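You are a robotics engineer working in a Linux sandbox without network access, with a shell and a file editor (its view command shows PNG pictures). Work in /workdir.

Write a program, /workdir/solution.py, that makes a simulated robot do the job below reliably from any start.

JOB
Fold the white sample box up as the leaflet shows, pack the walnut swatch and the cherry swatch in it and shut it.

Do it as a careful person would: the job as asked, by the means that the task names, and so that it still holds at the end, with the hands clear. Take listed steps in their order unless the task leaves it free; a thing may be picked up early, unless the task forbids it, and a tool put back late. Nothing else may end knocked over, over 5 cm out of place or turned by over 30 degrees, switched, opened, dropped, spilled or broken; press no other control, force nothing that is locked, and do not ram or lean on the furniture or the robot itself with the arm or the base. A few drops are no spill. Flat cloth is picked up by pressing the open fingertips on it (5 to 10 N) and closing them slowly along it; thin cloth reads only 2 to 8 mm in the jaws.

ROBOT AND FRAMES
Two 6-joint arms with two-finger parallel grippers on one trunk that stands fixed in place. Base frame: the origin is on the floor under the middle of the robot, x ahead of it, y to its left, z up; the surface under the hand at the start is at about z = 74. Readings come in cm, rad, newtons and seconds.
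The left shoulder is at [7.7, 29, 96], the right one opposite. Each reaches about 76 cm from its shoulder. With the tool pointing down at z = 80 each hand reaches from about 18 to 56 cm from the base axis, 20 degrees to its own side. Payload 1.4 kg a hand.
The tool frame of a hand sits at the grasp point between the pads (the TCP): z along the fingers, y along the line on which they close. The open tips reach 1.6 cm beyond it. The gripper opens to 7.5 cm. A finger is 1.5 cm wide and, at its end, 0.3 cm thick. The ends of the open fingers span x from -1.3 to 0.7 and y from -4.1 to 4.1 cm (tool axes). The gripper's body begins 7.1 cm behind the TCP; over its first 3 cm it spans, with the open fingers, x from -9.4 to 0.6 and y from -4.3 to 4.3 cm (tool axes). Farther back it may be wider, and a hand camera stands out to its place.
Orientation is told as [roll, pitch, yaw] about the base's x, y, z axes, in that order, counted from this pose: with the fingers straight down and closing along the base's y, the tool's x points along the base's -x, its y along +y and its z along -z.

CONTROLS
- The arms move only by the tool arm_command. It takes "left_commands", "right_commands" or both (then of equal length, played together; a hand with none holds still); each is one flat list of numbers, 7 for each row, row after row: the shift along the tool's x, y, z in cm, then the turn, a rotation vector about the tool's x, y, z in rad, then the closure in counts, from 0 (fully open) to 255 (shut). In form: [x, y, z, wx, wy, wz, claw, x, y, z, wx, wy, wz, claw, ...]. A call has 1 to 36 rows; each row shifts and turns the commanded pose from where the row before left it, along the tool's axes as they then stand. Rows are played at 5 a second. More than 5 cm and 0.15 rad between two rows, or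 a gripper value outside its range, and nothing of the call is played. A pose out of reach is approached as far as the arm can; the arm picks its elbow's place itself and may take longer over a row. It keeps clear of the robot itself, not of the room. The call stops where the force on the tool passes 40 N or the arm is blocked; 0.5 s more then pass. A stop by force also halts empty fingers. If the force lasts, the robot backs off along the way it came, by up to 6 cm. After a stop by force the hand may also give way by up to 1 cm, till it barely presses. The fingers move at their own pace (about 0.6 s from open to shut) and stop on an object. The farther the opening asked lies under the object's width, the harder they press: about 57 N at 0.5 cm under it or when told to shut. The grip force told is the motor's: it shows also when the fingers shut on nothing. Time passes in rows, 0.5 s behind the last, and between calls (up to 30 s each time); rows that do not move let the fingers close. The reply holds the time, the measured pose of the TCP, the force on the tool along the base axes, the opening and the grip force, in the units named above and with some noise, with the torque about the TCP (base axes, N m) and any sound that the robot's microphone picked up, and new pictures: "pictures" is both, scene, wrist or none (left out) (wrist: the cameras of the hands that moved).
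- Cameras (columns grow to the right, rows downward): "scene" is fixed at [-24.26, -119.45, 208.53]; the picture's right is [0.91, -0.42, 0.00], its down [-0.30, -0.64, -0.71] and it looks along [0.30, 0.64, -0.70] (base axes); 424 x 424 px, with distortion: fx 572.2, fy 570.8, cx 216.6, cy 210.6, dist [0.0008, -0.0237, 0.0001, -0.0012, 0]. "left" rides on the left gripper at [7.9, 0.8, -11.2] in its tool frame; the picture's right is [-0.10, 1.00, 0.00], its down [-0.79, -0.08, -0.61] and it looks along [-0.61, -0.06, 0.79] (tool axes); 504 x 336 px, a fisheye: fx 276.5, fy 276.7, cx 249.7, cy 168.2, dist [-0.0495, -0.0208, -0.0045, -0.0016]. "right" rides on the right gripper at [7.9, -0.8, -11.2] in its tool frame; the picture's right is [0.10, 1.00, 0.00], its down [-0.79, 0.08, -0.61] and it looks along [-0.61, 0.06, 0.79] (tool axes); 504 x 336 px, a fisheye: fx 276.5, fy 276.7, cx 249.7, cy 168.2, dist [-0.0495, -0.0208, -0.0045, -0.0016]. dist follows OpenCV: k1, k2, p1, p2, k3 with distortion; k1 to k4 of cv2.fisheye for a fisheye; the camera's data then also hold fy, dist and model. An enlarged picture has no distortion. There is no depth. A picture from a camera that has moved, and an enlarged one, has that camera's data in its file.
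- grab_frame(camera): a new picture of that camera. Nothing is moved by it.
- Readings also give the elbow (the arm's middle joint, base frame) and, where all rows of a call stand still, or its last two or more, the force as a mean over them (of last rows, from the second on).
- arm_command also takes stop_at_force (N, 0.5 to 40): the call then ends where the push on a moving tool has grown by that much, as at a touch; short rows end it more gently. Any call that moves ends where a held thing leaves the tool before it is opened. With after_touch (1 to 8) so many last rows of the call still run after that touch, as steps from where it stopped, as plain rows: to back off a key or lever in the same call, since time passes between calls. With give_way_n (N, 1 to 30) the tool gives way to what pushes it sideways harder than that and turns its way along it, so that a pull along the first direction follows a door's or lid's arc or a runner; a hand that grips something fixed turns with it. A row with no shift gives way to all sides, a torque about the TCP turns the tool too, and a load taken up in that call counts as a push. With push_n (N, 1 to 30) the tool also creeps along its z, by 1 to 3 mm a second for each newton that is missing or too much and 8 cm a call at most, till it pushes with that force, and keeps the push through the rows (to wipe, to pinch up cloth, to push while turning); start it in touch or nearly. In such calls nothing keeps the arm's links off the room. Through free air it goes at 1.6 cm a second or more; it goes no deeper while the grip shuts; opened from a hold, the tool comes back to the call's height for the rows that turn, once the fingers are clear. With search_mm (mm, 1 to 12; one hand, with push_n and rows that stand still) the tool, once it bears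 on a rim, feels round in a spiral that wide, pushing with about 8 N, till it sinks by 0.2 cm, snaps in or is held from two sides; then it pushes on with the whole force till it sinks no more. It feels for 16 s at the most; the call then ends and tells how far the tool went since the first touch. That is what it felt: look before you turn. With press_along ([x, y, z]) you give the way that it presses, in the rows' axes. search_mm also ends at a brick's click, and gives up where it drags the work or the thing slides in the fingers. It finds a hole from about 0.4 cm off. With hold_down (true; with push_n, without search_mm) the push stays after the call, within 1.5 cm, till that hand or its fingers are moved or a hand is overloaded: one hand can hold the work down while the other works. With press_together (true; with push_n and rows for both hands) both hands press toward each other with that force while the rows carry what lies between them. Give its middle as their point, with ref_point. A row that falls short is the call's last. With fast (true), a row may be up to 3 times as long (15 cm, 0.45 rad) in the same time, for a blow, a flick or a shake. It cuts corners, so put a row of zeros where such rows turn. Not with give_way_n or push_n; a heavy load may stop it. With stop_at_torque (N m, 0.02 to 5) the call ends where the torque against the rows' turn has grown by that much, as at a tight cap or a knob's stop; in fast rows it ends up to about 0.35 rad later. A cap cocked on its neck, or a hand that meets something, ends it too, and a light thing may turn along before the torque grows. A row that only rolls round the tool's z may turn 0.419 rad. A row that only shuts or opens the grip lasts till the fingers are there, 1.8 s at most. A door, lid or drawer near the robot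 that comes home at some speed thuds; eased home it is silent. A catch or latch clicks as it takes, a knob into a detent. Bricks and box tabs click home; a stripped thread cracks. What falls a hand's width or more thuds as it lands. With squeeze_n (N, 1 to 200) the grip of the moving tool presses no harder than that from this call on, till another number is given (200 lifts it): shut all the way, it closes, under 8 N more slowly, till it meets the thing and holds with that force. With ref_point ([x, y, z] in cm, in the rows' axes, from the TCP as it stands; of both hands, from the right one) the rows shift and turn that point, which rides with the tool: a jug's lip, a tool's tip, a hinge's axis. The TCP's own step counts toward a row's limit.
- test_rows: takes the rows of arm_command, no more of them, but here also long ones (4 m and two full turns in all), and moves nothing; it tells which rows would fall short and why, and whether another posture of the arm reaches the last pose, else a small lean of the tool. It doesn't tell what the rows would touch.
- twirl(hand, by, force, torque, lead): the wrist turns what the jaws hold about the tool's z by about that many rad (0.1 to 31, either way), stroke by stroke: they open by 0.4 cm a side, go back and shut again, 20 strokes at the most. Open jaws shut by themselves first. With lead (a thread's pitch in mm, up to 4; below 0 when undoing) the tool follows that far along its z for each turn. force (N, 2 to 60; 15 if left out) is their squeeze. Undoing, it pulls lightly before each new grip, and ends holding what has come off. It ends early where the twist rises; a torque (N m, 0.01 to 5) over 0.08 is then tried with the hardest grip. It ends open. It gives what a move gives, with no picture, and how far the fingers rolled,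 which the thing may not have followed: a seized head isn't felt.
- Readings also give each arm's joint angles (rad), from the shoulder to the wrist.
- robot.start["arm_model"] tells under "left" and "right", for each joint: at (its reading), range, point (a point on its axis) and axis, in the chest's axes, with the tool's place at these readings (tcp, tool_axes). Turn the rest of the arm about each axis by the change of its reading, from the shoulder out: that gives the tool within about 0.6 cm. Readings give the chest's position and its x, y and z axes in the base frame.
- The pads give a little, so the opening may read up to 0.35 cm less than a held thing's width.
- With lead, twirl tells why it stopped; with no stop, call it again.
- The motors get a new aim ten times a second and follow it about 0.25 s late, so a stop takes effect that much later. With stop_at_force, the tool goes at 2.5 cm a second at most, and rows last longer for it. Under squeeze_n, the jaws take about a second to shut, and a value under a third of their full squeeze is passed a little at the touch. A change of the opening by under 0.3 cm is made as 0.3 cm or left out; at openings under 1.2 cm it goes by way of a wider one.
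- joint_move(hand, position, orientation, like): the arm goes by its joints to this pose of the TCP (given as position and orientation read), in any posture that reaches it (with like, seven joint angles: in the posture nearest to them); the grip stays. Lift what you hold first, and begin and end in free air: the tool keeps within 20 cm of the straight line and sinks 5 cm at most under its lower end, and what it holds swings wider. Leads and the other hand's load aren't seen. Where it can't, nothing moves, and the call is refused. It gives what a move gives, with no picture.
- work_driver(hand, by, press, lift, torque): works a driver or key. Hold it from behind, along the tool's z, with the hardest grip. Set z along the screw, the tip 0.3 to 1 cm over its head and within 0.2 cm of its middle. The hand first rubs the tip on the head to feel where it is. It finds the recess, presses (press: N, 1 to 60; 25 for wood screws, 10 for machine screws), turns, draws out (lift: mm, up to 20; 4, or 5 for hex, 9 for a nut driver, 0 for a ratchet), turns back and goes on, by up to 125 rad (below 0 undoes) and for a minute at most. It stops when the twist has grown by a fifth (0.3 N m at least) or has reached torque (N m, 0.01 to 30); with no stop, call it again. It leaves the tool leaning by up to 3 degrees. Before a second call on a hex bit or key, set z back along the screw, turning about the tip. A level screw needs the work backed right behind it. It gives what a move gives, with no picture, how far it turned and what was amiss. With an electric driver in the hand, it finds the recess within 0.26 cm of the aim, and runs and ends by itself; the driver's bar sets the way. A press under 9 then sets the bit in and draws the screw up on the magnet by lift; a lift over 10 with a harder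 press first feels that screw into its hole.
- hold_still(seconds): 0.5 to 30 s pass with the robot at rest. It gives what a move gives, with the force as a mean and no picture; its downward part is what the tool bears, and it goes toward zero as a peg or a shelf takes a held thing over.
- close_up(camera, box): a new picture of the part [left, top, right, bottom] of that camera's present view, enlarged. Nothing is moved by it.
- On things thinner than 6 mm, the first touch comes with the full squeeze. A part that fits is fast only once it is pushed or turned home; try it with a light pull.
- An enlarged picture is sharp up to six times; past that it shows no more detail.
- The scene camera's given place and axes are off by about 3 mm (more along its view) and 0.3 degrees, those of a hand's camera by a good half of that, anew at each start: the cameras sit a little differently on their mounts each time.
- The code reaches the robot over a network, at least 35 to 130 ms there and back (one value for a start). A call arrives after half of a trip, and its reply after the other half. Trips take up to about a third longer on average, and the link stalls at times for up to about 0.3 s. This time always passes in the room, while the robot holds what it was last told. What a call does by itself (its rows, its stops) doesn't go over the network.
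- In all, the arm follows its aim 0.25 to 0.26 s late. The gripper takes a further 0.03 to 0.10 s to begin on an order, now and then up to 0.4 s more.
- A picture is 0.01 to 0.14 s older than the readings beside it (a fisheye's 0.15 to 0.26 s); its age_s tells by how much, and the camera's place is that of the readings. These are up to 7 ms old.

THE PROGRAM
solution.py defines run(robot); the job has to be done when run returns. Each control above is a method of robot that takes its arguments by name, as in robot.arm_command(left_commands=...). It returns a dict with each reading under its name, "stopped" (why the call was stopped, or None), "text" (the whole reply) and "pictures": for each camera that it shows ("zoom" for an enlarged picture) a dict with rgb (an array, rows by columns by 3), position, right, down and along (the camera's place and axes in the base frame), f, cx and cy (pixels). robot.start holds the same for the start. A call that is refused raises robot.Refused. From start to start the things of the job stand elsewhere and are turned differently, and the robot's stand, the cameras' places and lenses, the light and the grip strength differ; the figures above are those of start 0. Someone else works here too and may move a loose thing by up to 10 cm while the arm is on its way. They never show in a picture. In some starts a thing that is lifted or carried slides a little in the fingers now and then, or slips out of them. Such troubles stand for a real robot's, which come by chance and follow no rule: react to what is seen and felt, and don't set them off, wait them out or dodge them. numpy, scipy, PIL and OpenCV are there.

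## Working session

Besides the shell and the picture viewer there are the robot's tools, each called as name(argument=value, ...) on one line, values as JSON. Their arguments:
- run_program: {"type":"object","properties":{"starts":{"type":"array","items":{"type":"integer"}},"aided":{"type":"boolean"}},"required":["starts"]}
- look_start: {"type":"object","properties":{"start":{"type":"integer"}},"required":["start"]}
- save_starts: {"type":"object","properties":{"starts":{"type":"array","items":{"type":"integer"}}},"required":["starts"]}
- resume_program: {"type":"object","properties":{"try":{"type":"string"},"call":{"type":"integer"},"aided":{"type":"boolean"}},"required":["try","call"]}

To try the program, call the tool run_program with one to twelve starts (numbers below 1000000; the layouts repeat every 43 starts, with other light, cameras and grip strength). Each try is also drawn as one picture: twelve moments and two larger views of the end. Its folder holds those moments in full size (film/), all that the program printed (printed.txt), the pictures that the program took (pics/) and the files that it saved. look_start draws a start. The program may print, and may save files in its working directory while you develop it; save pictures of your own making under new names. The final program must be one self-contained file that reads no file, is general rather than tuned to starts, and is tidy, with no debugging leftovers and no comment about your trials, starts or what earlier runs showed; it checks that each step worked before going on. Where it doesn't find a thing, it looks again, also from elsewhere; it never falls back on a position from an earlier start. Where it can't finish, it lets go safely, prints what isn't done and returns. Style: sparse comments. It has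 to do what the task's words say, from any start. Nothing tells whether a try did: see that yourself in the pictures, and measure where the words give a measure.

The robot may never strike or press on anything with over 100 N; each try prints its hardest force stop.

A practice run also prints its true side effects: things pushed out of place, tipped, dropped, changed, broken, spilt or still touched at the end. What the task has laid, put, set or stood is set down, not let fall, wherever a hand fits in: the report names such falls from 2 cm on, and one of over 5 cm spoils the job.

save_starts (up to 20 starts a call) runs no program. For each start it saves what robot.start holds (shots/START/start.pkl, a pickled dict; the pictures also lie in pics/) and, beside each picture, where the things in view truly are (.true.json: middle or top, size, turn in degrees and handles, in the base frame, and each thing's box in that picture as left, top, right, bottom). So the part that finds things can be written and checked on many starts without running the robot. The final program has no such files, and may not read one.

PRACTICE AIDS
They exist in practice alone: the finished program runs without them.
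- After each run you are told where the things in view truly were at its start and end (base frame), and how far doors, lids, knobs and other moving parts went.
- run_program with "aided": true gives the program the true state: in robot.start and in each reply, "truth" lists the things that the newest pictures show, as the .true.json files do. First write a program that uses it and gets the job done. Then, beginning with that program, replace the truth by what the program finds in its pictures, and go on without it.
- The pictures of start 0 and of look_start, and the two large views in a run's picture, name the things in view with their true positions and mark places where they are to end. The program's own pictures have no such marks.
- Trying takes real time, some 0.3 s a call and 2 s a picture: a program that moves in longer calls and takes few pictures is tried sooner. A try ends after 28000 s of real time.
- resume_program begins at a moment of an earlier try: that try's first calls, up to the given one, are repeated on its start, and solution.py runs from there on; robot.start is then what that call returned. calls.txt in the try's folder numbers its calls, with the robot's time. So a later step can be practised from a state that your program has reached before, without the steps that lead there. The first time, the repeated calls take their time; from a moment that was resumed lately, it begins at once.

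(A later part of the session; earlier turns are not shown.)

```bash
cd /workdir && wc -l src/*.py dev/*.py
```

```text
    64 src/00_head.py
   143 src/10_blank.py
   155 src/20_arm.py
   143 src/30_see.py
   168 src/40_cell.py
    89 src/50_plan.py
   234 src/60_strokes.py
   134 src/70_hands.py
    41 dev/base0.py
    33 dev/body.py
    89 dev/bot.py
   104 dev/box.py
    22 dev/cam.py
    72 dev/dbg.py
    38 dev/dry.py
    21 dev/e1.py
     4 dev/e10.py
    54 dev/e11.py
     6 dev/e12.py
    17 dev/e13.py
    21 dev/e14.py
     9 dev/e15.py
    11 dev/e16.py
     4 dev/e17.py
     4 dev/e18.py
     4 dev/e19.py
    21 dev/e2.py
     5 dev/e20.py
    26 dev/e21.py
    26 dev/e22.py
    12 dev/e23.py
    13 dev/e24.py
    14 dev/e25.py
    15 dev/e26.py
     7 dev/e27.py
     6 dev/e28.py
    26 dev/e3.py
    15 dev/e4.py
    28 dev/e5.py
    21 dev/e6.py
    37 dev/e7.py
    36 dev/e8.py
    27 dev/e9.py
     6 dev/env.py
    91 dev/fit.py
    42 dev/kin.py
    24 dev/maps.py
   100 dev/ops.py
    28 dev/tasks.py
    10 dev/x0.py
    45 dev/x1.py
   155 dev/x2.py
  2520 total
```

```bash
cd /workdir && cat src/00_head.py src/10_blank.py src/20_arm.py
```

```text
"""Folds the sample box from its flat blank, packs the two swatches and shuts the lid.

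Lengths are in cm, forces in N. The box frame has its origin under the middle of the base, u towards
the far side wall, v towards the lid and z up.
"""
from collections import namedtuple
from itertools import product

import cv2
import numpy as np
from scipy.spatial.transform import Rotation

rad, deg, norm = np.radians, np.degrees, np.linalg.norm
U, V, Z = np.eye(3)
HANDS = ('left', 'right')


class Trouble(Exception):
    pass


def skew(a):
    return np.array([[0, -a[2], a[1]], [a[2], 0, -a[0]], [-a[1], a[0], 0]])


def rv(w):
    angle = norm(w)
    K = skew(np.asarray(w) / max(angle, 1e-12))
    return np.eye(3) + np.sin(angle) * K + (1 - np.cos(angle)) * K @ K


def rvec(R):
    return Rotation.from_matrix(R).as_rotvec()


def turn(axis, degrees):
    return rv(rad(degrees) * np.asarray(axis, float))


def cross(a, b):
    return a[..., [1, 2, 0]] * b[..., [2, 0, 1]] - a[..., [2, 0, 1]] * b[..., [1, 2, 0]]


def dot(a, b):
    return np.sum(a * b, -1)


def unit(a):
    return a / (norm(a, axis=-1, keepdims=True) + 1e-12)


def heading(degrees):
    return np.array([np.cos(rad(degrees)), np.sin(rad(degrees)), 0])


def bearing(a):
    return deg(np.arctan2(a[1], a[0]))


def down(yaw=0, lean=0, towards=0):
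    """Tool pointing down with its body towards yaw, then leant so that the fingers point towards a heading."""
    return turn(heading(towards - 90), lean) @ turn(Z, yaw) @ np.diag([-1.0, 1.0, -1.0])


# The blank

CARD = 0.3


def mirrored(half):
    return half + [(-u, v) for u, v in half[::-1]]


def blank_panels():
    """name: parent, a point of the crease, the way the panel lies from it, its convex outlines."""
    tabs = [[(s * 3.9, -18.18), (s * 7.0, -18.18), (s * 7.2, -17.88), (s * 3.7, -17.88)] for s in (1, -1)]
    panels = {
        'base': (None, (0, 0), (1, 0), [mirrored([(9.65, -8.16), (9.65, 8.17)])]),
        'front': ('base', (0, -8.16), (0, -1), [mirrored([(9.8, -12.86), (9.8, -8.16)])]),
        'top': ('front', (0, -12.86), (0, -1), [mirrored([(9.45, -13.54), (9.45, -12.86)])]),
        'inner': ('top', (0, -13.54), (0, -1), [mirrored([(9.25, -17.88), (9.45, -13.54)])] + tabs),
        'back': ('base', (0, 8.17), (0, 1), [mirrored([(9.65, 8.17), (9.65, 12.87)])]),
        'lid': ('back', (0, 12.87), (0, 1), [mirrored([(9.2, 12.87), (9.2, 28.13)])]),
        'tuck': ('lid', (0, 28.13), (0, 1), [mirrored([(8.7, 28.13), (7.5, 32.0)])])}
    for s, at in ((1, 'far '), (-1, 'near ')):
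        for name, parent, crease, way, shape in (
                ('side', 'base', (9.65, 0), (s, 0), [(9.65, -7.82), (14.37, -7.82), (14.37, 7.82), (9.65, 7.82)]),
                ('front ear', at + 'side', (0, -7.82), (0, -1),
                 [(10.03, -7.82), (10.03, -13.64), (13.22, -13.64), (14.22, -11.6), (14.22, -7.82)]),
                ('back ear', at + 'side', (0, 7.82), (0, 1),
                 [(10.03, 7.82), (14.22, 7.82), (14.22, 11.3), (13.22, 13.3), (10.03, 13.3)]),
                ('wing', 'lid', (9.2, 0), (s, 0),
                 [(9.2, 13.45), (9.95, 13.65), (10.75, 14.15), (11.5, 15.0), (12.3, 16.15), (13.1, 17.8), (13.1, 26.0),
                  (9.2, 27.45)])):
            panels[at + name] = (parent, (s * crease[0], crease[1]), way, [[(s * u, v) for u, v in shape]])
    return panels


def borders(shape):
    """Start, direction, length and outward normal of each side of a convex outline."""
    start = np.array(shape, float)
    step = np.roll(start, -1, 0) - start
    out = unit(step)[:, ::-1] * [1, -1]
    return start, unit(step), norm(step, axis=1), out * np.sign(out[0] @ (start[0] - start.mean(0)))


BLANK = blank_panels()
NAMES = list(BLANK)
PIECES = [(i, *borders(shape)) for i, name in enumerate(NAMES) for shape in BLANK[name][3]]
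CREASE = np.array([[*BLANK[name][1], CARD / 2] for name in NAMES])
WAY = np.array([[*BLANK[name][2], 0.0] for name in NAMES])
HINGE = cross(WAY, Z)
PARENT = [None] + [NAMES.index(BLANK[name][0]) for name in NAMES[1:]]


def carried():
    """[i, j] tells whether panel j swings with the crease of panel i."""
    below = np.eye(len(NAMES), dtype=bool)
    for i in range(len(NAMES) - 1, 0, -1):
        below[PARENT[i]] |= below[i]
    return below


def outline(step=0.4):
    """Samples along all borders: panel, point, outward normal, and whether the border is a crease."""
    rows = []
    for i, *sides in PIECES:
        for start, way, length, out in zip(*sides):
            n = max(1, int(length / step))
            for p in start + ((np.arange(n) + 0.5) / n * length)[:, None] * way:
                joined = any(np.all(np.sum((p + 0.05 * out - a) * o, 1) < 0.02) for _, a, _, _, o in PIECES)
                rows.append([i, *p, CARD / 2, *out, 0, joined])
    rows = np.array(rows)
    return rows[:, 0].astype(int), rows[:, 1:4], rows[:, 4:7], rows[:, 7] > 0


CARRIED = carried()
EDGE_PANEL, EDGE_POINT, EDGE_OUT, EDGE_JOINED = outline()


class Shape:
    """The blank with its base at (B, c) and its creases at the given angles."""

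    def __init__(self, B, c, angles):
        self.R, self.t = np.empty((len(NAMES), 3, 3)), np.empty((len(NAMES), 3))
        self.R[0], self.t[0], self.angles = B, c, angles
        for i in range(1, len(NAMES)):
            j = PARENT[i]
            self.R[i] = self.R[j] @ rv(angles[i] * HINGE[i])
            self.t[i] = self.t[j] + (self.R[j] - self.R[i]) @ CREASE[i]

    def angle(self, name):
        return deg(self.angles[NAMES.index(name)])

    def folded(self, folds):
        angles = [rad(folds[name]) if name in folds else a for name, a in zip(NAMES, self.angles)]
        return Shape(self.R[0], self.t[0], angles)

    def at(self, name, u, v, z=CARD / 2):
        i = NAMES.index(name)
        return self.R[i] @ [u, v, z] + self.t[i]

    def axes(self, name):
        return self.R[NAMES.index(name)]

    def edge(self, idx, face):
        """Points on one face of the card, and the outward and face normals there."""
        R = self.R[EDGE_PANEL[idx]]
        local = EDGE_POINT[idx] + np.multiply.outer(face, Z) * CARD / 2
        return (np.einsum('nij,nj->ni', R, local) + self.t[EDGE_PANEL[idx]],
                np.einsum('nij,nj->ni', R, EDGE_OUT[idx]), R[:, :, 2])

    def hit(self, eye, points):
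        """Share of the way from the eye to each point at which the ray first meets the card."""
        first = np.full(len(points), np.inf)
        for i, start, _, _, out in PIECES:
            e, d = (eye - self.t[i]) @ self.R[i], (points - eye) @ self.R[i]
            for z in (0, CARD):
                s = (z - e[2]) / np.where(np.abs(d[:, 2]) < 1e-9, 1e-9, d[:, 2])
                inside = ((e[:2] + s[:, None] * d[:, :2]) @ out.T < np.sum(start * out, 1)).all(1)
                first = np.where(inside & (s > 0), np.minimum(first, s), first)
        return first

    def seen(self, eye):
        """Border samples in sight that have something darker beyond them, and the face turned to the eye."""
        idx = np.arange(len(EDGE_POINT))
        middle, out, up = self.edge(idx, 0 * idx)
        ray = unit(eye - middle)
        facing = np.sum(ray * up, 1)
        P = self.edge(idx, np.sign(facing))[0]
        near = 1 - 0.1 / norm(eye - P, axis=1)
        beyond = self.hit(eye, P + 0.25 * out)
        rim = (np.sum(ray * out, 1) > 0.25) & ~EDGE_JOINED & (beyond > near)
        keep = (self.hit(eye, P - 0.1 * out) > near) & (np.abs(facing) > 0.12) & (np.isinf(beyond) | rim)
        return idx[keep], np.sign(facing[keep])

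    def gap(self, balls, skip=()):
        """Least distance from any of the balls to the card."""
        best = np.inf
        for i, start, _, _, out in PIECES:
            if NAMES[i] not in skip:
                p = (balls[..., :3] - self.t[i]) @ self.R[i]
                beside = np.maximum((p[..., :2] @ out.T - dot(start, out)).max(-1), 0)
                best = np.minimum(best, (np.hypot(beside, p[..., 2] - CARD / 2) - CARD / 2 - balls[..., 3]).min(-1))
        return best


# The arms

SERVO = np.array([80, 80, 80, 10, 10, 10]) * 100.0  # N cm per rad
FLEX = rad([0.12, 0.05, 0.05, 0.3, 0.35, 0.5]) / 100  # rad per N cm
OPEN = 7.5
TIP = np.array([0.15, 0, 1.6])
WRIST = np.array([-4.4, 0, -16.62])


def hand_balls():
    """Balls (x, y, z, r) that cover the shut hand in its tool frame, and the finger that each moves with."""
    balls = []
    for s in (-1, 1):
        for t in np.linspace(0, 1, 6):
            balls.append((0.4 + 0.3 * t, s * (0.1 + 1.5 * t), 1.3 - 6.4 * t, 0.35 + 0.7 * t, s))
            balls.append((-0.2 - 6.7 * t, s * (0.1 + 1.8 * t), 1.3 - 5.9 * t, 0.35 + 0.8 * t, s))
    balls += [(x, y, -6.9, 1.1, 0) for x in (-9.2, -4.4, 0.4) for y in (-5.7, -1.9, 1.9, 5.7)]
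    balls += [(-4.4, 0, z, 3.0, 0) for z in (-11, -14, -16.5)]
    balls += [(3.5, 0, -12.2, 1.2, 0), (6.3, 0, -12.2, 1.2, 0), (9.3, 0, -11.9, 2.3, 0)]
    return np.array(balls)


HAND = hand_balls()
FINGERS = HAND[:, 4] != 0
ZERO = np.zeros(3)


class Step(namedtuple('Step', 'at R point width force torque', defaults=(TIP, OPEN, ZERO, ZERO))):
    """A point of the tool at a place, with the load that the hand exerts there; may hold arrays of them."""

    @property
    def tcp(self):
        return self.at - dot(self.R, self.point[..., None, :])

    def raised(self, height):
        return Step(self.at + height * Z, self.R, self.point, self.width)

    def moved(self, R, t):
        return Step(self.at @ R.T + t, R @ self.R, self.point, self.width, self.force @ R.T, self.torque @ R.T)


def lowest(R):
    """The corner of the fingertip that meets the table first."""
    return TIP - 0.55 * np.clip(R[2, 0] * 10, -1, 1) * U


def with_radii(middles, radii):
    return np.concatenate([middles, np.broadcast_to(np.reshape(radii, (-1, 1)), middles.shape[:-1] + (1,))], -1)


def hand_at(p, R, width):
    local = HAND[:, :3] + np.multiply.outer(np.divide(width, 2), np.outer(HAND[:, 4], V))
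    return with_radii(local @ np.swapaxes(R, -1, -2) + p[..., None, :], HAND[:, 3])


def read_pose(reply, hand):
    R = Rotation.from_euler('xyz', reply[hand + '_orientation']).as_matrix() @ down()
    return np.array(reply[hand + '_position'], float), R


class Arm:
    """Kinematics and state of one arm. Joint angles are true ones: the reading plus self.offset."""

    def __init__(self, start, hand):
        model = start['arm_model'][hand]
        chest, origin = np.array(start['chest axes'], float).T, np.array(start['chest position'], float)
        self.hand = hand
        self.side = 1 if hand == 'left' else -1
        self.joints = [i for i, a in enumerate(model['axis']) if norm(a) > 0.5]
        self.home, self.range = np.array(model['at'])[self.joints], np.array(model['range'])[self.joints]
        self.point = np.array(model['point'])[self.joints] @ chest.T + origin
        self.axis = unit(np.array(model['axis'])[self.joints] @ chest.T)
        self.K = np.array([skew(a) for a in self.axis])
        self.tcp = chest @ model['tcp'] + origin
        self.tool = Rotation.from_matrix(chest @ np.array(model['tool_axes']).T).as_matrix()
        p, R, points, _ = self.fk(np.array([0, 0, 0, 0, np.pi / 2, 0]))
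        self.links = np.diff(np.vstack([points[:4], p + R @ WRIST]) @ [1j, 0, 1])
        self.range[2, 0] = 0.3 - np.angle(self.links[2] / self.links[1])
        self.offset, self.claw, self.holding = np.zeros(6), 0, None
        self.read(start)
        self.aim, self.aim_pose = self.reading, read_pose(start, hand)

    def read(self, reply):
        self.reading = np.array(reply[self.hand + '_joint angles'])[self.joints]
        self.width = reply[self.hand + '_gripper_width']
        self.force = np.array(reply[self.hand + '_wrist_force'])

    @property
    def q(self):
        return self.reading + self.offset - (self.aim - self.reading) * SERVO * FLEX

    def fk(self, q):
        """TCP, tool axes, and a point and the direction of each joint's axis."""
        d = (q - self.home)[..., None, None]
        steps = np.eye(3) + np.sin(d) * self.K + (1 - np.cos(d)) * (self.K @ self.K)
        R, t = np.eye(3), np.zeros(3)
        points, axes = np.empty(q.shape + (3,)), np.empty(q.shape + (3,))
        for i in range(6):
            points[..., i, :], axes[..., i, :] = R @ self.point[i] + t, R @ self.axis[i]
            R = R @ steps[..., i, :, :]
            t = points[..., i, :] - R @ self.point[i]
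        return R @ self.tcp + t, R @ self.tool, points, axes

    def where(self, point=TIP):
        p, R = self.fk(self.q)[:2]
        return p + R @ point

    def ik(self, p, R):
        """Joint angles for a pose, elbow up; a pose out of reach gives a straight elbow."""
        shoulder, upper, lower, last = self.links
        wrist = p + R @ WRIST - self.point[0]
        radial = unit(wrist * [1, 1, 0])
        lateral = cross(Z, radial)
        axis = unit(cross(R[..., 2], lateral))
        pitch = (np.arctan2(dot(axis, radial), axis[..., 2]) + np.pi / 2) % (2 * np.pi)
        span = wrist[..., 2] + 1j * dot(wrist, radial) - shoulder - last * np.exp(1j * pitch)
        cosine = (abs(span) ** 2 - abs(upper) ** 2 - abs(lower) ** 2) / (2 * abs(upper * lower))
        elbow = np.arccos(np.clip(cosine, -1, 1)) - np.angle(lower / upper)
        lift = np.angle(span / (upper + lower * np.exp(1j * elbow)))
        return np.stack([-self.side * np.arctan2(wrist[..., 1], wrist[..., 0]), lift, elbow, pitch - lift - elbow,
                         np.arccos(np.clip(-self.side * dot(R[..., 2], lateral), -1, 1)),
                         self.side * np.arctan2(-dot(R[..., 1], axis), -dot(R[..., 0], axis))], -1)

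    def margin(self, q):
        """Distance in rad to the nearest joint limit."""
        return np.minimum(q - self.offset - self.range[:, 0], self.range[:, 1] - q + self.offset).min(-1)

    def solve(self, step):
        """Joint angles for a step, and those to aim at, so that the soft joints exert its load there."""
        q = self.ik(step.tcp, step.R)
        _, _, points, axes = self.fk(q)
        moment = cross(step.at[..., None, :] - points, step.force[..., None, :]) + step.torque[..., None, :]
        return q, q + dot(axes, moment) * (1 / SERVO + FLEX)

    def balls(self, q, width=None):
        p, R, points, axes = self.fk(q)
        elbow, wrist, fifth = (points[..., i, :] for i in (2, 3, 4))
        knee = elbow - 5.8 * cross(axes[..., 2, :], unit(wrist - elbow))
        motor = fifth + 3.1 * self.side * axes[..., 4, :]
        links = np.stack([*np.linspace(wrist, motor, 3), *np.linspace(knee, wrist, 7), elbow], -2)
        return np.concatenate([hand_at(p, R, self.width if width is None else width),
                               with_radii(links, [3.8] * 3 + [4.3] * 7 + [4.5])], -2)


def ball_gap(A, B):
    """Least gap between the balls A (..., n, 4) and the balls B (m, 4)."""
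    squares = dot(A[..., :3], A[..., :3])[..., None] + dot(B[:, :3], B[:, :3]) - 2 * A[..., :3] @ B[:, :3].T
    return ((np.sqrt(np.abs(squares)) - B[:, 3]).min(-1) - A[..., 3]).min(-1)


def block_gap(balls, middle, half, R=np.eye(3)):
    outside = np.abs((balls[..., :3] - middle) @ R) - half
    return (norm(np.maximum(outside, 0), axis=-1) + np.minimum(outside.max(-1), 0) - balls[..., 3]).min(-1)
```

```bash
cd /workdir && cat src/30_see.py src/40_cell.py
```

```text
# Pictures

class View:
    """An undistorted picture with its camera."""

    def __init__(self, picture):
        self.rgb, self.f = picture['rgb'], picture['f']
        self.centre = np.array([picture['cx'], picture['cy']])
        self.eye = np.array(picture['position'], float)
        self.M = np.array([picture['right'], picture['down'], picture['along']], float).T
        soft = cv2.GaussianBlur(self.rgb, (0, 0), 1.5).astype(np.float32)
        top, low = soft.max(2), soft.min(2)
        dark = ((top < 0.45 * np.percentile(top, 90)) & (top - low < 0.25 * top + 6)).astype(np.uint8)
        square = np.ones((7, 7), np.uint8)
        self.hidden = cv2.dilate(cv2.morphologyEx(dark, cv2.MORPH_OPEN, square), square) > 0
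        tone = cv2.GaussianBlur(np.log(self.rgb[..., 2].astype(np.float32) + 25), (0, 0), 0.8)
        self.tone = np.where(self.hidden, np.nan, tone).astype(np.float32)

    def project(self, points):
        local = (points - self.eye) @ self.M
        return self.f * local[..., :2] / np.maximum(local[..., 2:], 1e-3) + self.centre, local[..., 2]

    def slope(self, points, normals):
        """How far each point's image moves along its normal, per cm that the point moves."""
        local = (points - self.eye) @ self.M
        depth = np.maximum(local[:, 2:], 1e-3)
        return np.column_stack([normals, -np.sum(normals * local[:, :2] / depth, 1)]) @ self.M.T * self.f / depth

    def across(self, shape, idx, face):
        """Border samples that lie in the picture: index, face, point, pixel and outward normal in the picture."""
        P, out, up = shape.edge(idx, face)
        uv, depth = self.project(P)
        normal = unit(self.project(P + 0.05 * cross(up, out))[0] - uv)[:, ::-1] * [1, -1]
        normal *= np.sign(np.sum(normal * (self.project(P + 0.05 * out)[0] - uv), 1))[:, None]
        ok = (depth > 4) & (uv > 3).all(1) & (uv < np.array(self.rgb.shape[1::-1]) - 3).all(1)
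        return idx[ok], face[ok], P[ok], uv[ok], normal[ok]

    def edges(self, uv, normal, reach):
        """Offset and strength of the likeliest fall from light to dark along each normal."""
        steps = np.arange(-np.ceil(reach.max()) - 1.5, np.ceil(reach.max()) + 1.6, 0.5)
        line = sample(self.tone, uv[:, None] + steps[None, :, None] * normal[:, None])
        fall = np.nan_to_num(line[:, :-4] - line[:, 4:])
        before, here, after, steps = fall[:, :-2], fall[:, 1:-1], fall[:, 2:], steps[3:-3]
        peak = (here >= before) & (here > after) & (before > 0) & (after > 0) & (np.abs(steps) <= reach[:, None])
        score = np.where(peak, np.minimum(here, 0.25) * np.exp(-0.5 * (steps / reach[:, None]) ** 2), 0)
        best = np.arange(len(uv)), score.argmax(1)
        bend = np.minimum(before[best] - 2 * here[best] + after[best], -1e-6)
        return steps[best[1]] + 0.25 * (before[best] - after[best]) / bend, score[best] / 0.25


def sample(image, uv):
    return cv2.remap(image, np.asarray(uv, np.float32), None, cv2.INTER_LINEAR, borderValue=np.nan)


class Tracker:
    """Kalman filter over the box's place, its creases, and each arm's joint offsets and camera mount."""
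    SHIFT, TURN, FOLD = slice(0, 3), slice(3, 6), slice(6, 6 + len(NAMES))

    def __init__(self, arms, table):
        self.arms, self.first = arms, {h: self.FOLD.stop + 18 * i for i, h in enumerate(HANDS)}
        self.x = np.zeros(self.FOLD.stop + 36)
        self.x[2] = table
        arm = np.r_[rad([1, 1, 1, 1.5, 1.5, 2]), np.zeros(6), [0.15] * 3, rad([0.2] * 3)]
        self.C = np.diag(np.r_[2, 2, 0.2, 0, 0, 0.1, np.zeros(len(NAMES)), arm, arm] ** 2)

    def doubt(self, index, sigma, value=None):
        """Forget what is known of these states."""
        self.C[index, :], self.C[:, index] = 0, 0
        where = np.arange(len(self.x))[index]
        self.C[where, where] = np.square(sigma)
        if value is not None:
            self.x[index] = value

    def may_have_moved(self, shift, degrees):
        self.C[[0, 1, 5], [0, 1, 5]] += np.square([shift, shift, rad(degrees)])

    def expect(self, name, degrees, sigma=0.0):
        self.doubt(self.FOLD.start + NAMES.index(name), rad(sigma), rad(degrees))

    def angle(self, name):
        return deg(self.x[self.FOLD][NAMES.index(name)])

    def spread(self, name):
        return deg(np.sqrt(np.diag(self.C)[self.FOLD][NAMES.index(name)]))

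    def shape(self, x=None):
        x = self.x.copy() if x is None else x
        return Shape(rv(x[3:6] * [1, 1, 0]) @ rv(x[5] * Z), x[:3], x[self.FOLD])

    def place(self, view, arm, x):
        """Put the view's camera where the state says it is; returns the twists that would move it."""
        own = x[self.first[arm.hand]:][:18]
        p, R, points, axes = arm.fk(arm.q - arm.offset + own[:6] + own[6:12])
        view.eye, view.M = p + R @ (view.mount[0] + own[12:15]), R @ rv(own[15:]) @ view.mount[1]
        joints = np.column_stack([axes, cross(points, axes)])
        return np.vstack([joints, joints, np.column_stack([np.zeros((3, 3)), R.T]),
                          np.column_stack([R.T, cross(view.eye, R.T)])])

    def jacobian(self, view, arm, x, shape, idx, P, normal):
        twists = np.zeros((len(x), 6))
        twists[self.first[arm.hand]:][:18] = -self.place(view, arm, x)
        twists[self.SHIFT, 3:] = np.eye(3)
        twists[self.TURN] = np.column_stack([np.eye(3), cross(x[:3], np.eye(3))])
        hinges = np.einsum('nij,nj->ni', shape.R, HINGE)
        twists[self.FOLD] = np.column_stack([hinges, cross(np.einsum('nij,nj->ni', shape.R, CREASE) + shape.t, hinges)])
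        slope = view.slope(P, normal)
        J = np.column_stack([cross(P, slope), slope]) @ twists.T
        J[:, self.FOLD] *= CARRIED[:, EDGE_PANEL[idx]].T
        return J, norm(slope, axis=1)

    def fit(self, view, arm):
        """Match the blank's borders to a hand's picture; returns the share of them that was found."""
        self.doubt(slice(self.first[arm.hand] + 6, self.first[arm.hand] + 12), rad(0.25), 0)
        x, C = self.x.copy(), self.C
        for share in (1, 0.7, 0.45, 0.25, 0.12, 0.05, 0, 0):
            shape = self.shape(x)
            self.place(view, arm, x)
            idx, face, P, uv, normal = view.across(shape, *shape.seen(view.eye))
            if len(idx) < 10:
                return 0.0
            J, scale = self.jacobian(view, arm, x, shape, idx, P, normal)
            noise = np.hypot(0.4, 0.05 * scale)
            wide = np.sqrt(np.sum(J @ (share ** 2 * self.C + C * (share < 0.3)) * J, 1))
            reach = np.minimum(2.5 * wide + 4 * noise, 45)
            offset, strength = view.edges(uv, normal, reach)
            rest, sigma = offset, np.maximum(reach / 4, noise)
            for _ in range(4):
                weight = (strength > 0.25) / (8 * sigma ** 2 + 8 * rest ** 2)
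                A = J.T @ (weight[:, None] * J)
                C = self.C @ np.linalg.inv(np.eye(len(x)) + A @ self.C)
                step = self.x - x + C @ (J.T @ (weight * offset) + A @ (x - self.x))
                rest = offset - J @ step
            x = x + step
        self.x, self.C = x, (C + C.T) / 2
        self.place(view, arm, x)
        for hand, a in self.arms.items():
            own = x[self.first[hand]:]
            a.offset = own[:6] + own[6:12]
        shown = np.isfinite(sample(view.tone, uv[None])[0])
        view.matched = idx[shown], ((strength > 0.25) & (np.abs(rest) < 2.5 * noise))[shown]
        return view.matched[1].mean() if shown.any() else 0.0


# Moving and looking

PLATFORM = np.array([3.65, 0, 82.15]), np.array([13.65, 45, 4.35])
WIDE = [20, 0, 484, 335]


class Cell:
    """The robot with what it knows of the table."""

    def __init__(self, robot):
        self.robot, self.reply = robot, robot.start
        self.arms = {hand: Arm(robot.start, hand) for hand in HANDS}
        self.box = Tracker(self.arms, 74.0)
        self.things = {}
        self.heard = ''
        self.random = np.random.default_rng(0)

    @property
    def table(self):
        return self.box.x[2]

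    def other(self, arm):
        return self.arms['right' if arm.hand == 'left' else 'left']

    def take(self, reply):
        self.reply = reply
        self.heard += reply['text']
        for arm in self.arms.values():
            arm.read(reply)

    def rows(self, arm, path, pace):
        """Rows, with the aim after each, for a path of (joint angles, opening or None)."""
        rows, aim, (p, R), claw = [], arm.aim, arm.aim_pose, arm.claw
        for goal, width in path:
            goal, start, first = goal - arm.offset, aim, claw
            last = claw if width is None else 255 * np.clip(1 - width / OPEN, 0, 1)
            ends = [arm.fk(start + f * (goal - start))[:2] for f in np.linspace(0, 1, 5)]
            length = max(max(norm(b[0] - a[0]) / pace, norm(rvec(a[1].T @ b[1])) / min(0.13, pace / 20))
                         for a, b in zip(ends, ends[1:]))
            n = max(1, int(np.ceil(4 * length)))
            for f in np.arange(1, n + 1) / n:
                aim, claw = start + f * (goal - start), first + f * (last - first)
                to, To = arm.fk(aim)[:2]
                rows.append(([*R.T @ (to - p), *rvec(R.T @ To), round(claw)], aim, (to, To)))
                p, R = to, To
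        return rows

    def play(self, paths, pace=4.0, wait=0, **options):
        """Move the arms along their paths together; False if the robot stopped on the way."""
        rows = {arm: self.rows(arm, path, pace) for arm, path in paths.items()}
        n = max(map(len, rows.values())) + wait
        for r in rows.values():
            r += [([0] * 6 + r[-1][0][6:], *r[-1][1:])] * (n - len(r))
        for i in range(0, n, 36):
            commands = {a.hand + '_commands': [float(x) for row in r[i:i + 36] for x in row[0]] for a, r in rows.items()}
            self.take(self.robot.arm_command(**commands, **options))
            short = 'out of reach' in self.reply['text']
            for arm, r in rows.items():
                row, arm.aim, arm.aim_pose = r[i:i + 36][-1]
                arm.claw = row[6]
                if self.reply['stopped'] or short:
                    arm.aim, arm.aim_pose = arm.reading, read_pose(self.reply, arm.hand)
            if self.reply['stopped'] or short:
                return False
        return True

    def resume(self, arm):
        """After a stop the commanded pose is not known exactly; a joint move sets it anew."""
        p, R = arm.aim_pose
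        angles = Rotation.from_matrix(R @ down()).as_euler('xyz')
        self.take(self.robot.joint_move(hand=arm.hand, position=p.tolist(), orientation=angles.tolist(),
                                        like=list(self.reply[arm.hand + '_joint angles'])))

    def grip(self, arm, width, wait=2, **options):
        return self.play({arm: [(arm.aim + arm.offset, width)]}, wait=wait, **options)

    def room(self, arm, q, width=None, other=None):
        """Clearance of an arm from the robot itself and from the things that stay where they are."""
        balls = arm.balls(q, width)
        gaps = [block_gap(balls, *block) for block in (PLATFORM, *self.things.values())]
        return np.min(gaps + ([] if other is None else [ball_gap(balls, other)]), 0) - 0.5

    def other_balls(self, arm):
        other = self.other(arm)
        return np.vstack([other.balls(other.q), other.balls(other.aim + other.offset)])

    def route(self, arm, goal, width):
        """A path in joint space that keeps clear of everything, or None."""
        shape, other, start = self.box.shape(), self.other_balls(arm), arm.aim + arm.offset

        def gap(q):
            balls = np.vstack([arm.balls(q, w) for w in {round(arm.width), round(width)}])
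            return min(self.room(arm, q, max(width, arm.width), other) + 1, shape.gap(balls),
                       (balls[:, 2] - balls[:, 3]).min() - self.table)

        ends = [(q, gap(q) - 0.2, min(arm.margin(q) - 0.001, 0.05)) for q in (start, goal)]

        def slack(q):
            if arm.margin(q) < min(m for _, _, m in ends):
                return -1
            return gap(q) - min(2.0, *(g + 4 * norm(q - end) for end, g, _ in ends))

        def free(a, b):
            length, gone = norm((b - a) * [55, 55, 45, 28, 24, 12]) + 1e-6, 0
            while gone < length:
                s = slack(a + (b - a) * gone / length)
                if s < 0:
                    return False
                gone += max(0.7, s + 0.7)
            return slack(b) >= 0

        def raised(q, height):
            p, R = arm.fk(q)[:2]
            return arm.ik(p + height * Z, R)

        if free(start, goal):
            return [goal]
        trees = [[(start, None)], [(goal, None)]]
        seeds = [(k, raised(q, h)) for h in (4, 8, 14) for k, q in enumerate((start, goal))]
        for i in range(500):
            k, q = seeds[i] if i < len(seeds) else (i % 2, None)
            if q is None:
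                q = start + self.random.random() * (goal - start) + self.random.normal(0, 0.15 + i / 600, 6)
            near = min(trees[k], key=lambda n: norm(n[0] - q))
            if not free(near[0], q):
                continue
            trees[k].append((q, near))
            across = min(trees[1 - k], key=lambda n: norm(n[0] - q))
            if free(q, across[0]):
                halves = [[], []]
                for half, node in ((halves[k], trees[k][-1]), (halves[1 - k], across)):
                    while node:
                        half.append(node[0])
                        node = node[1]
                path, short = halves[0][::-1] + halves[1], []
                while len(path) > 1:
                    j = next(j for j in range(len(path) - 1, 0, -1) if j == 1 or free(path[0], path[j]))
                    path = path[j:]
                    short.append(path[0])
                return short
        return None

    def travel(self, arm, goal, width=None, wait=1):
        path = self.route(arm, goal, arm.width if width is None else width)
        if path is None:
            raise Trouble(f'no free way for the {arm.hand} arm')
        if not self.play({arm: [(q, width) for q in path]}, wait=wait):
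            raise Trouble(f'the {arm.hand} arm was stopped on its way')

    def settle(self, arm, q, within=0.2):
        """Work off what joint friction leaves of a move in free air."""
        goal = arm.fk(q)
        for _ in range(4):
            if norm(arm.where() - goal[0] - goal[1] @ TIP) < within:
                return
            self.play({arm: [(arm.aim + arm.offset + q - arm.q, None)]}, wait=1)

    def snap(self, arm, box=WIDE):
        view = View(self.robot.close_up(camera=arm.hand, box=box)['pictures']['zoom'])
        p, R = read_pose(self.reply, arm.hand)
        view.mount = R.T @ (view.eye - p), R.T @ view.M
        self.box.place(view, arm, self.box.x)
        return view

    def look(self, arm, box=WIDE):
        return self.box.fit(self.snap(arm, box), arm)
```

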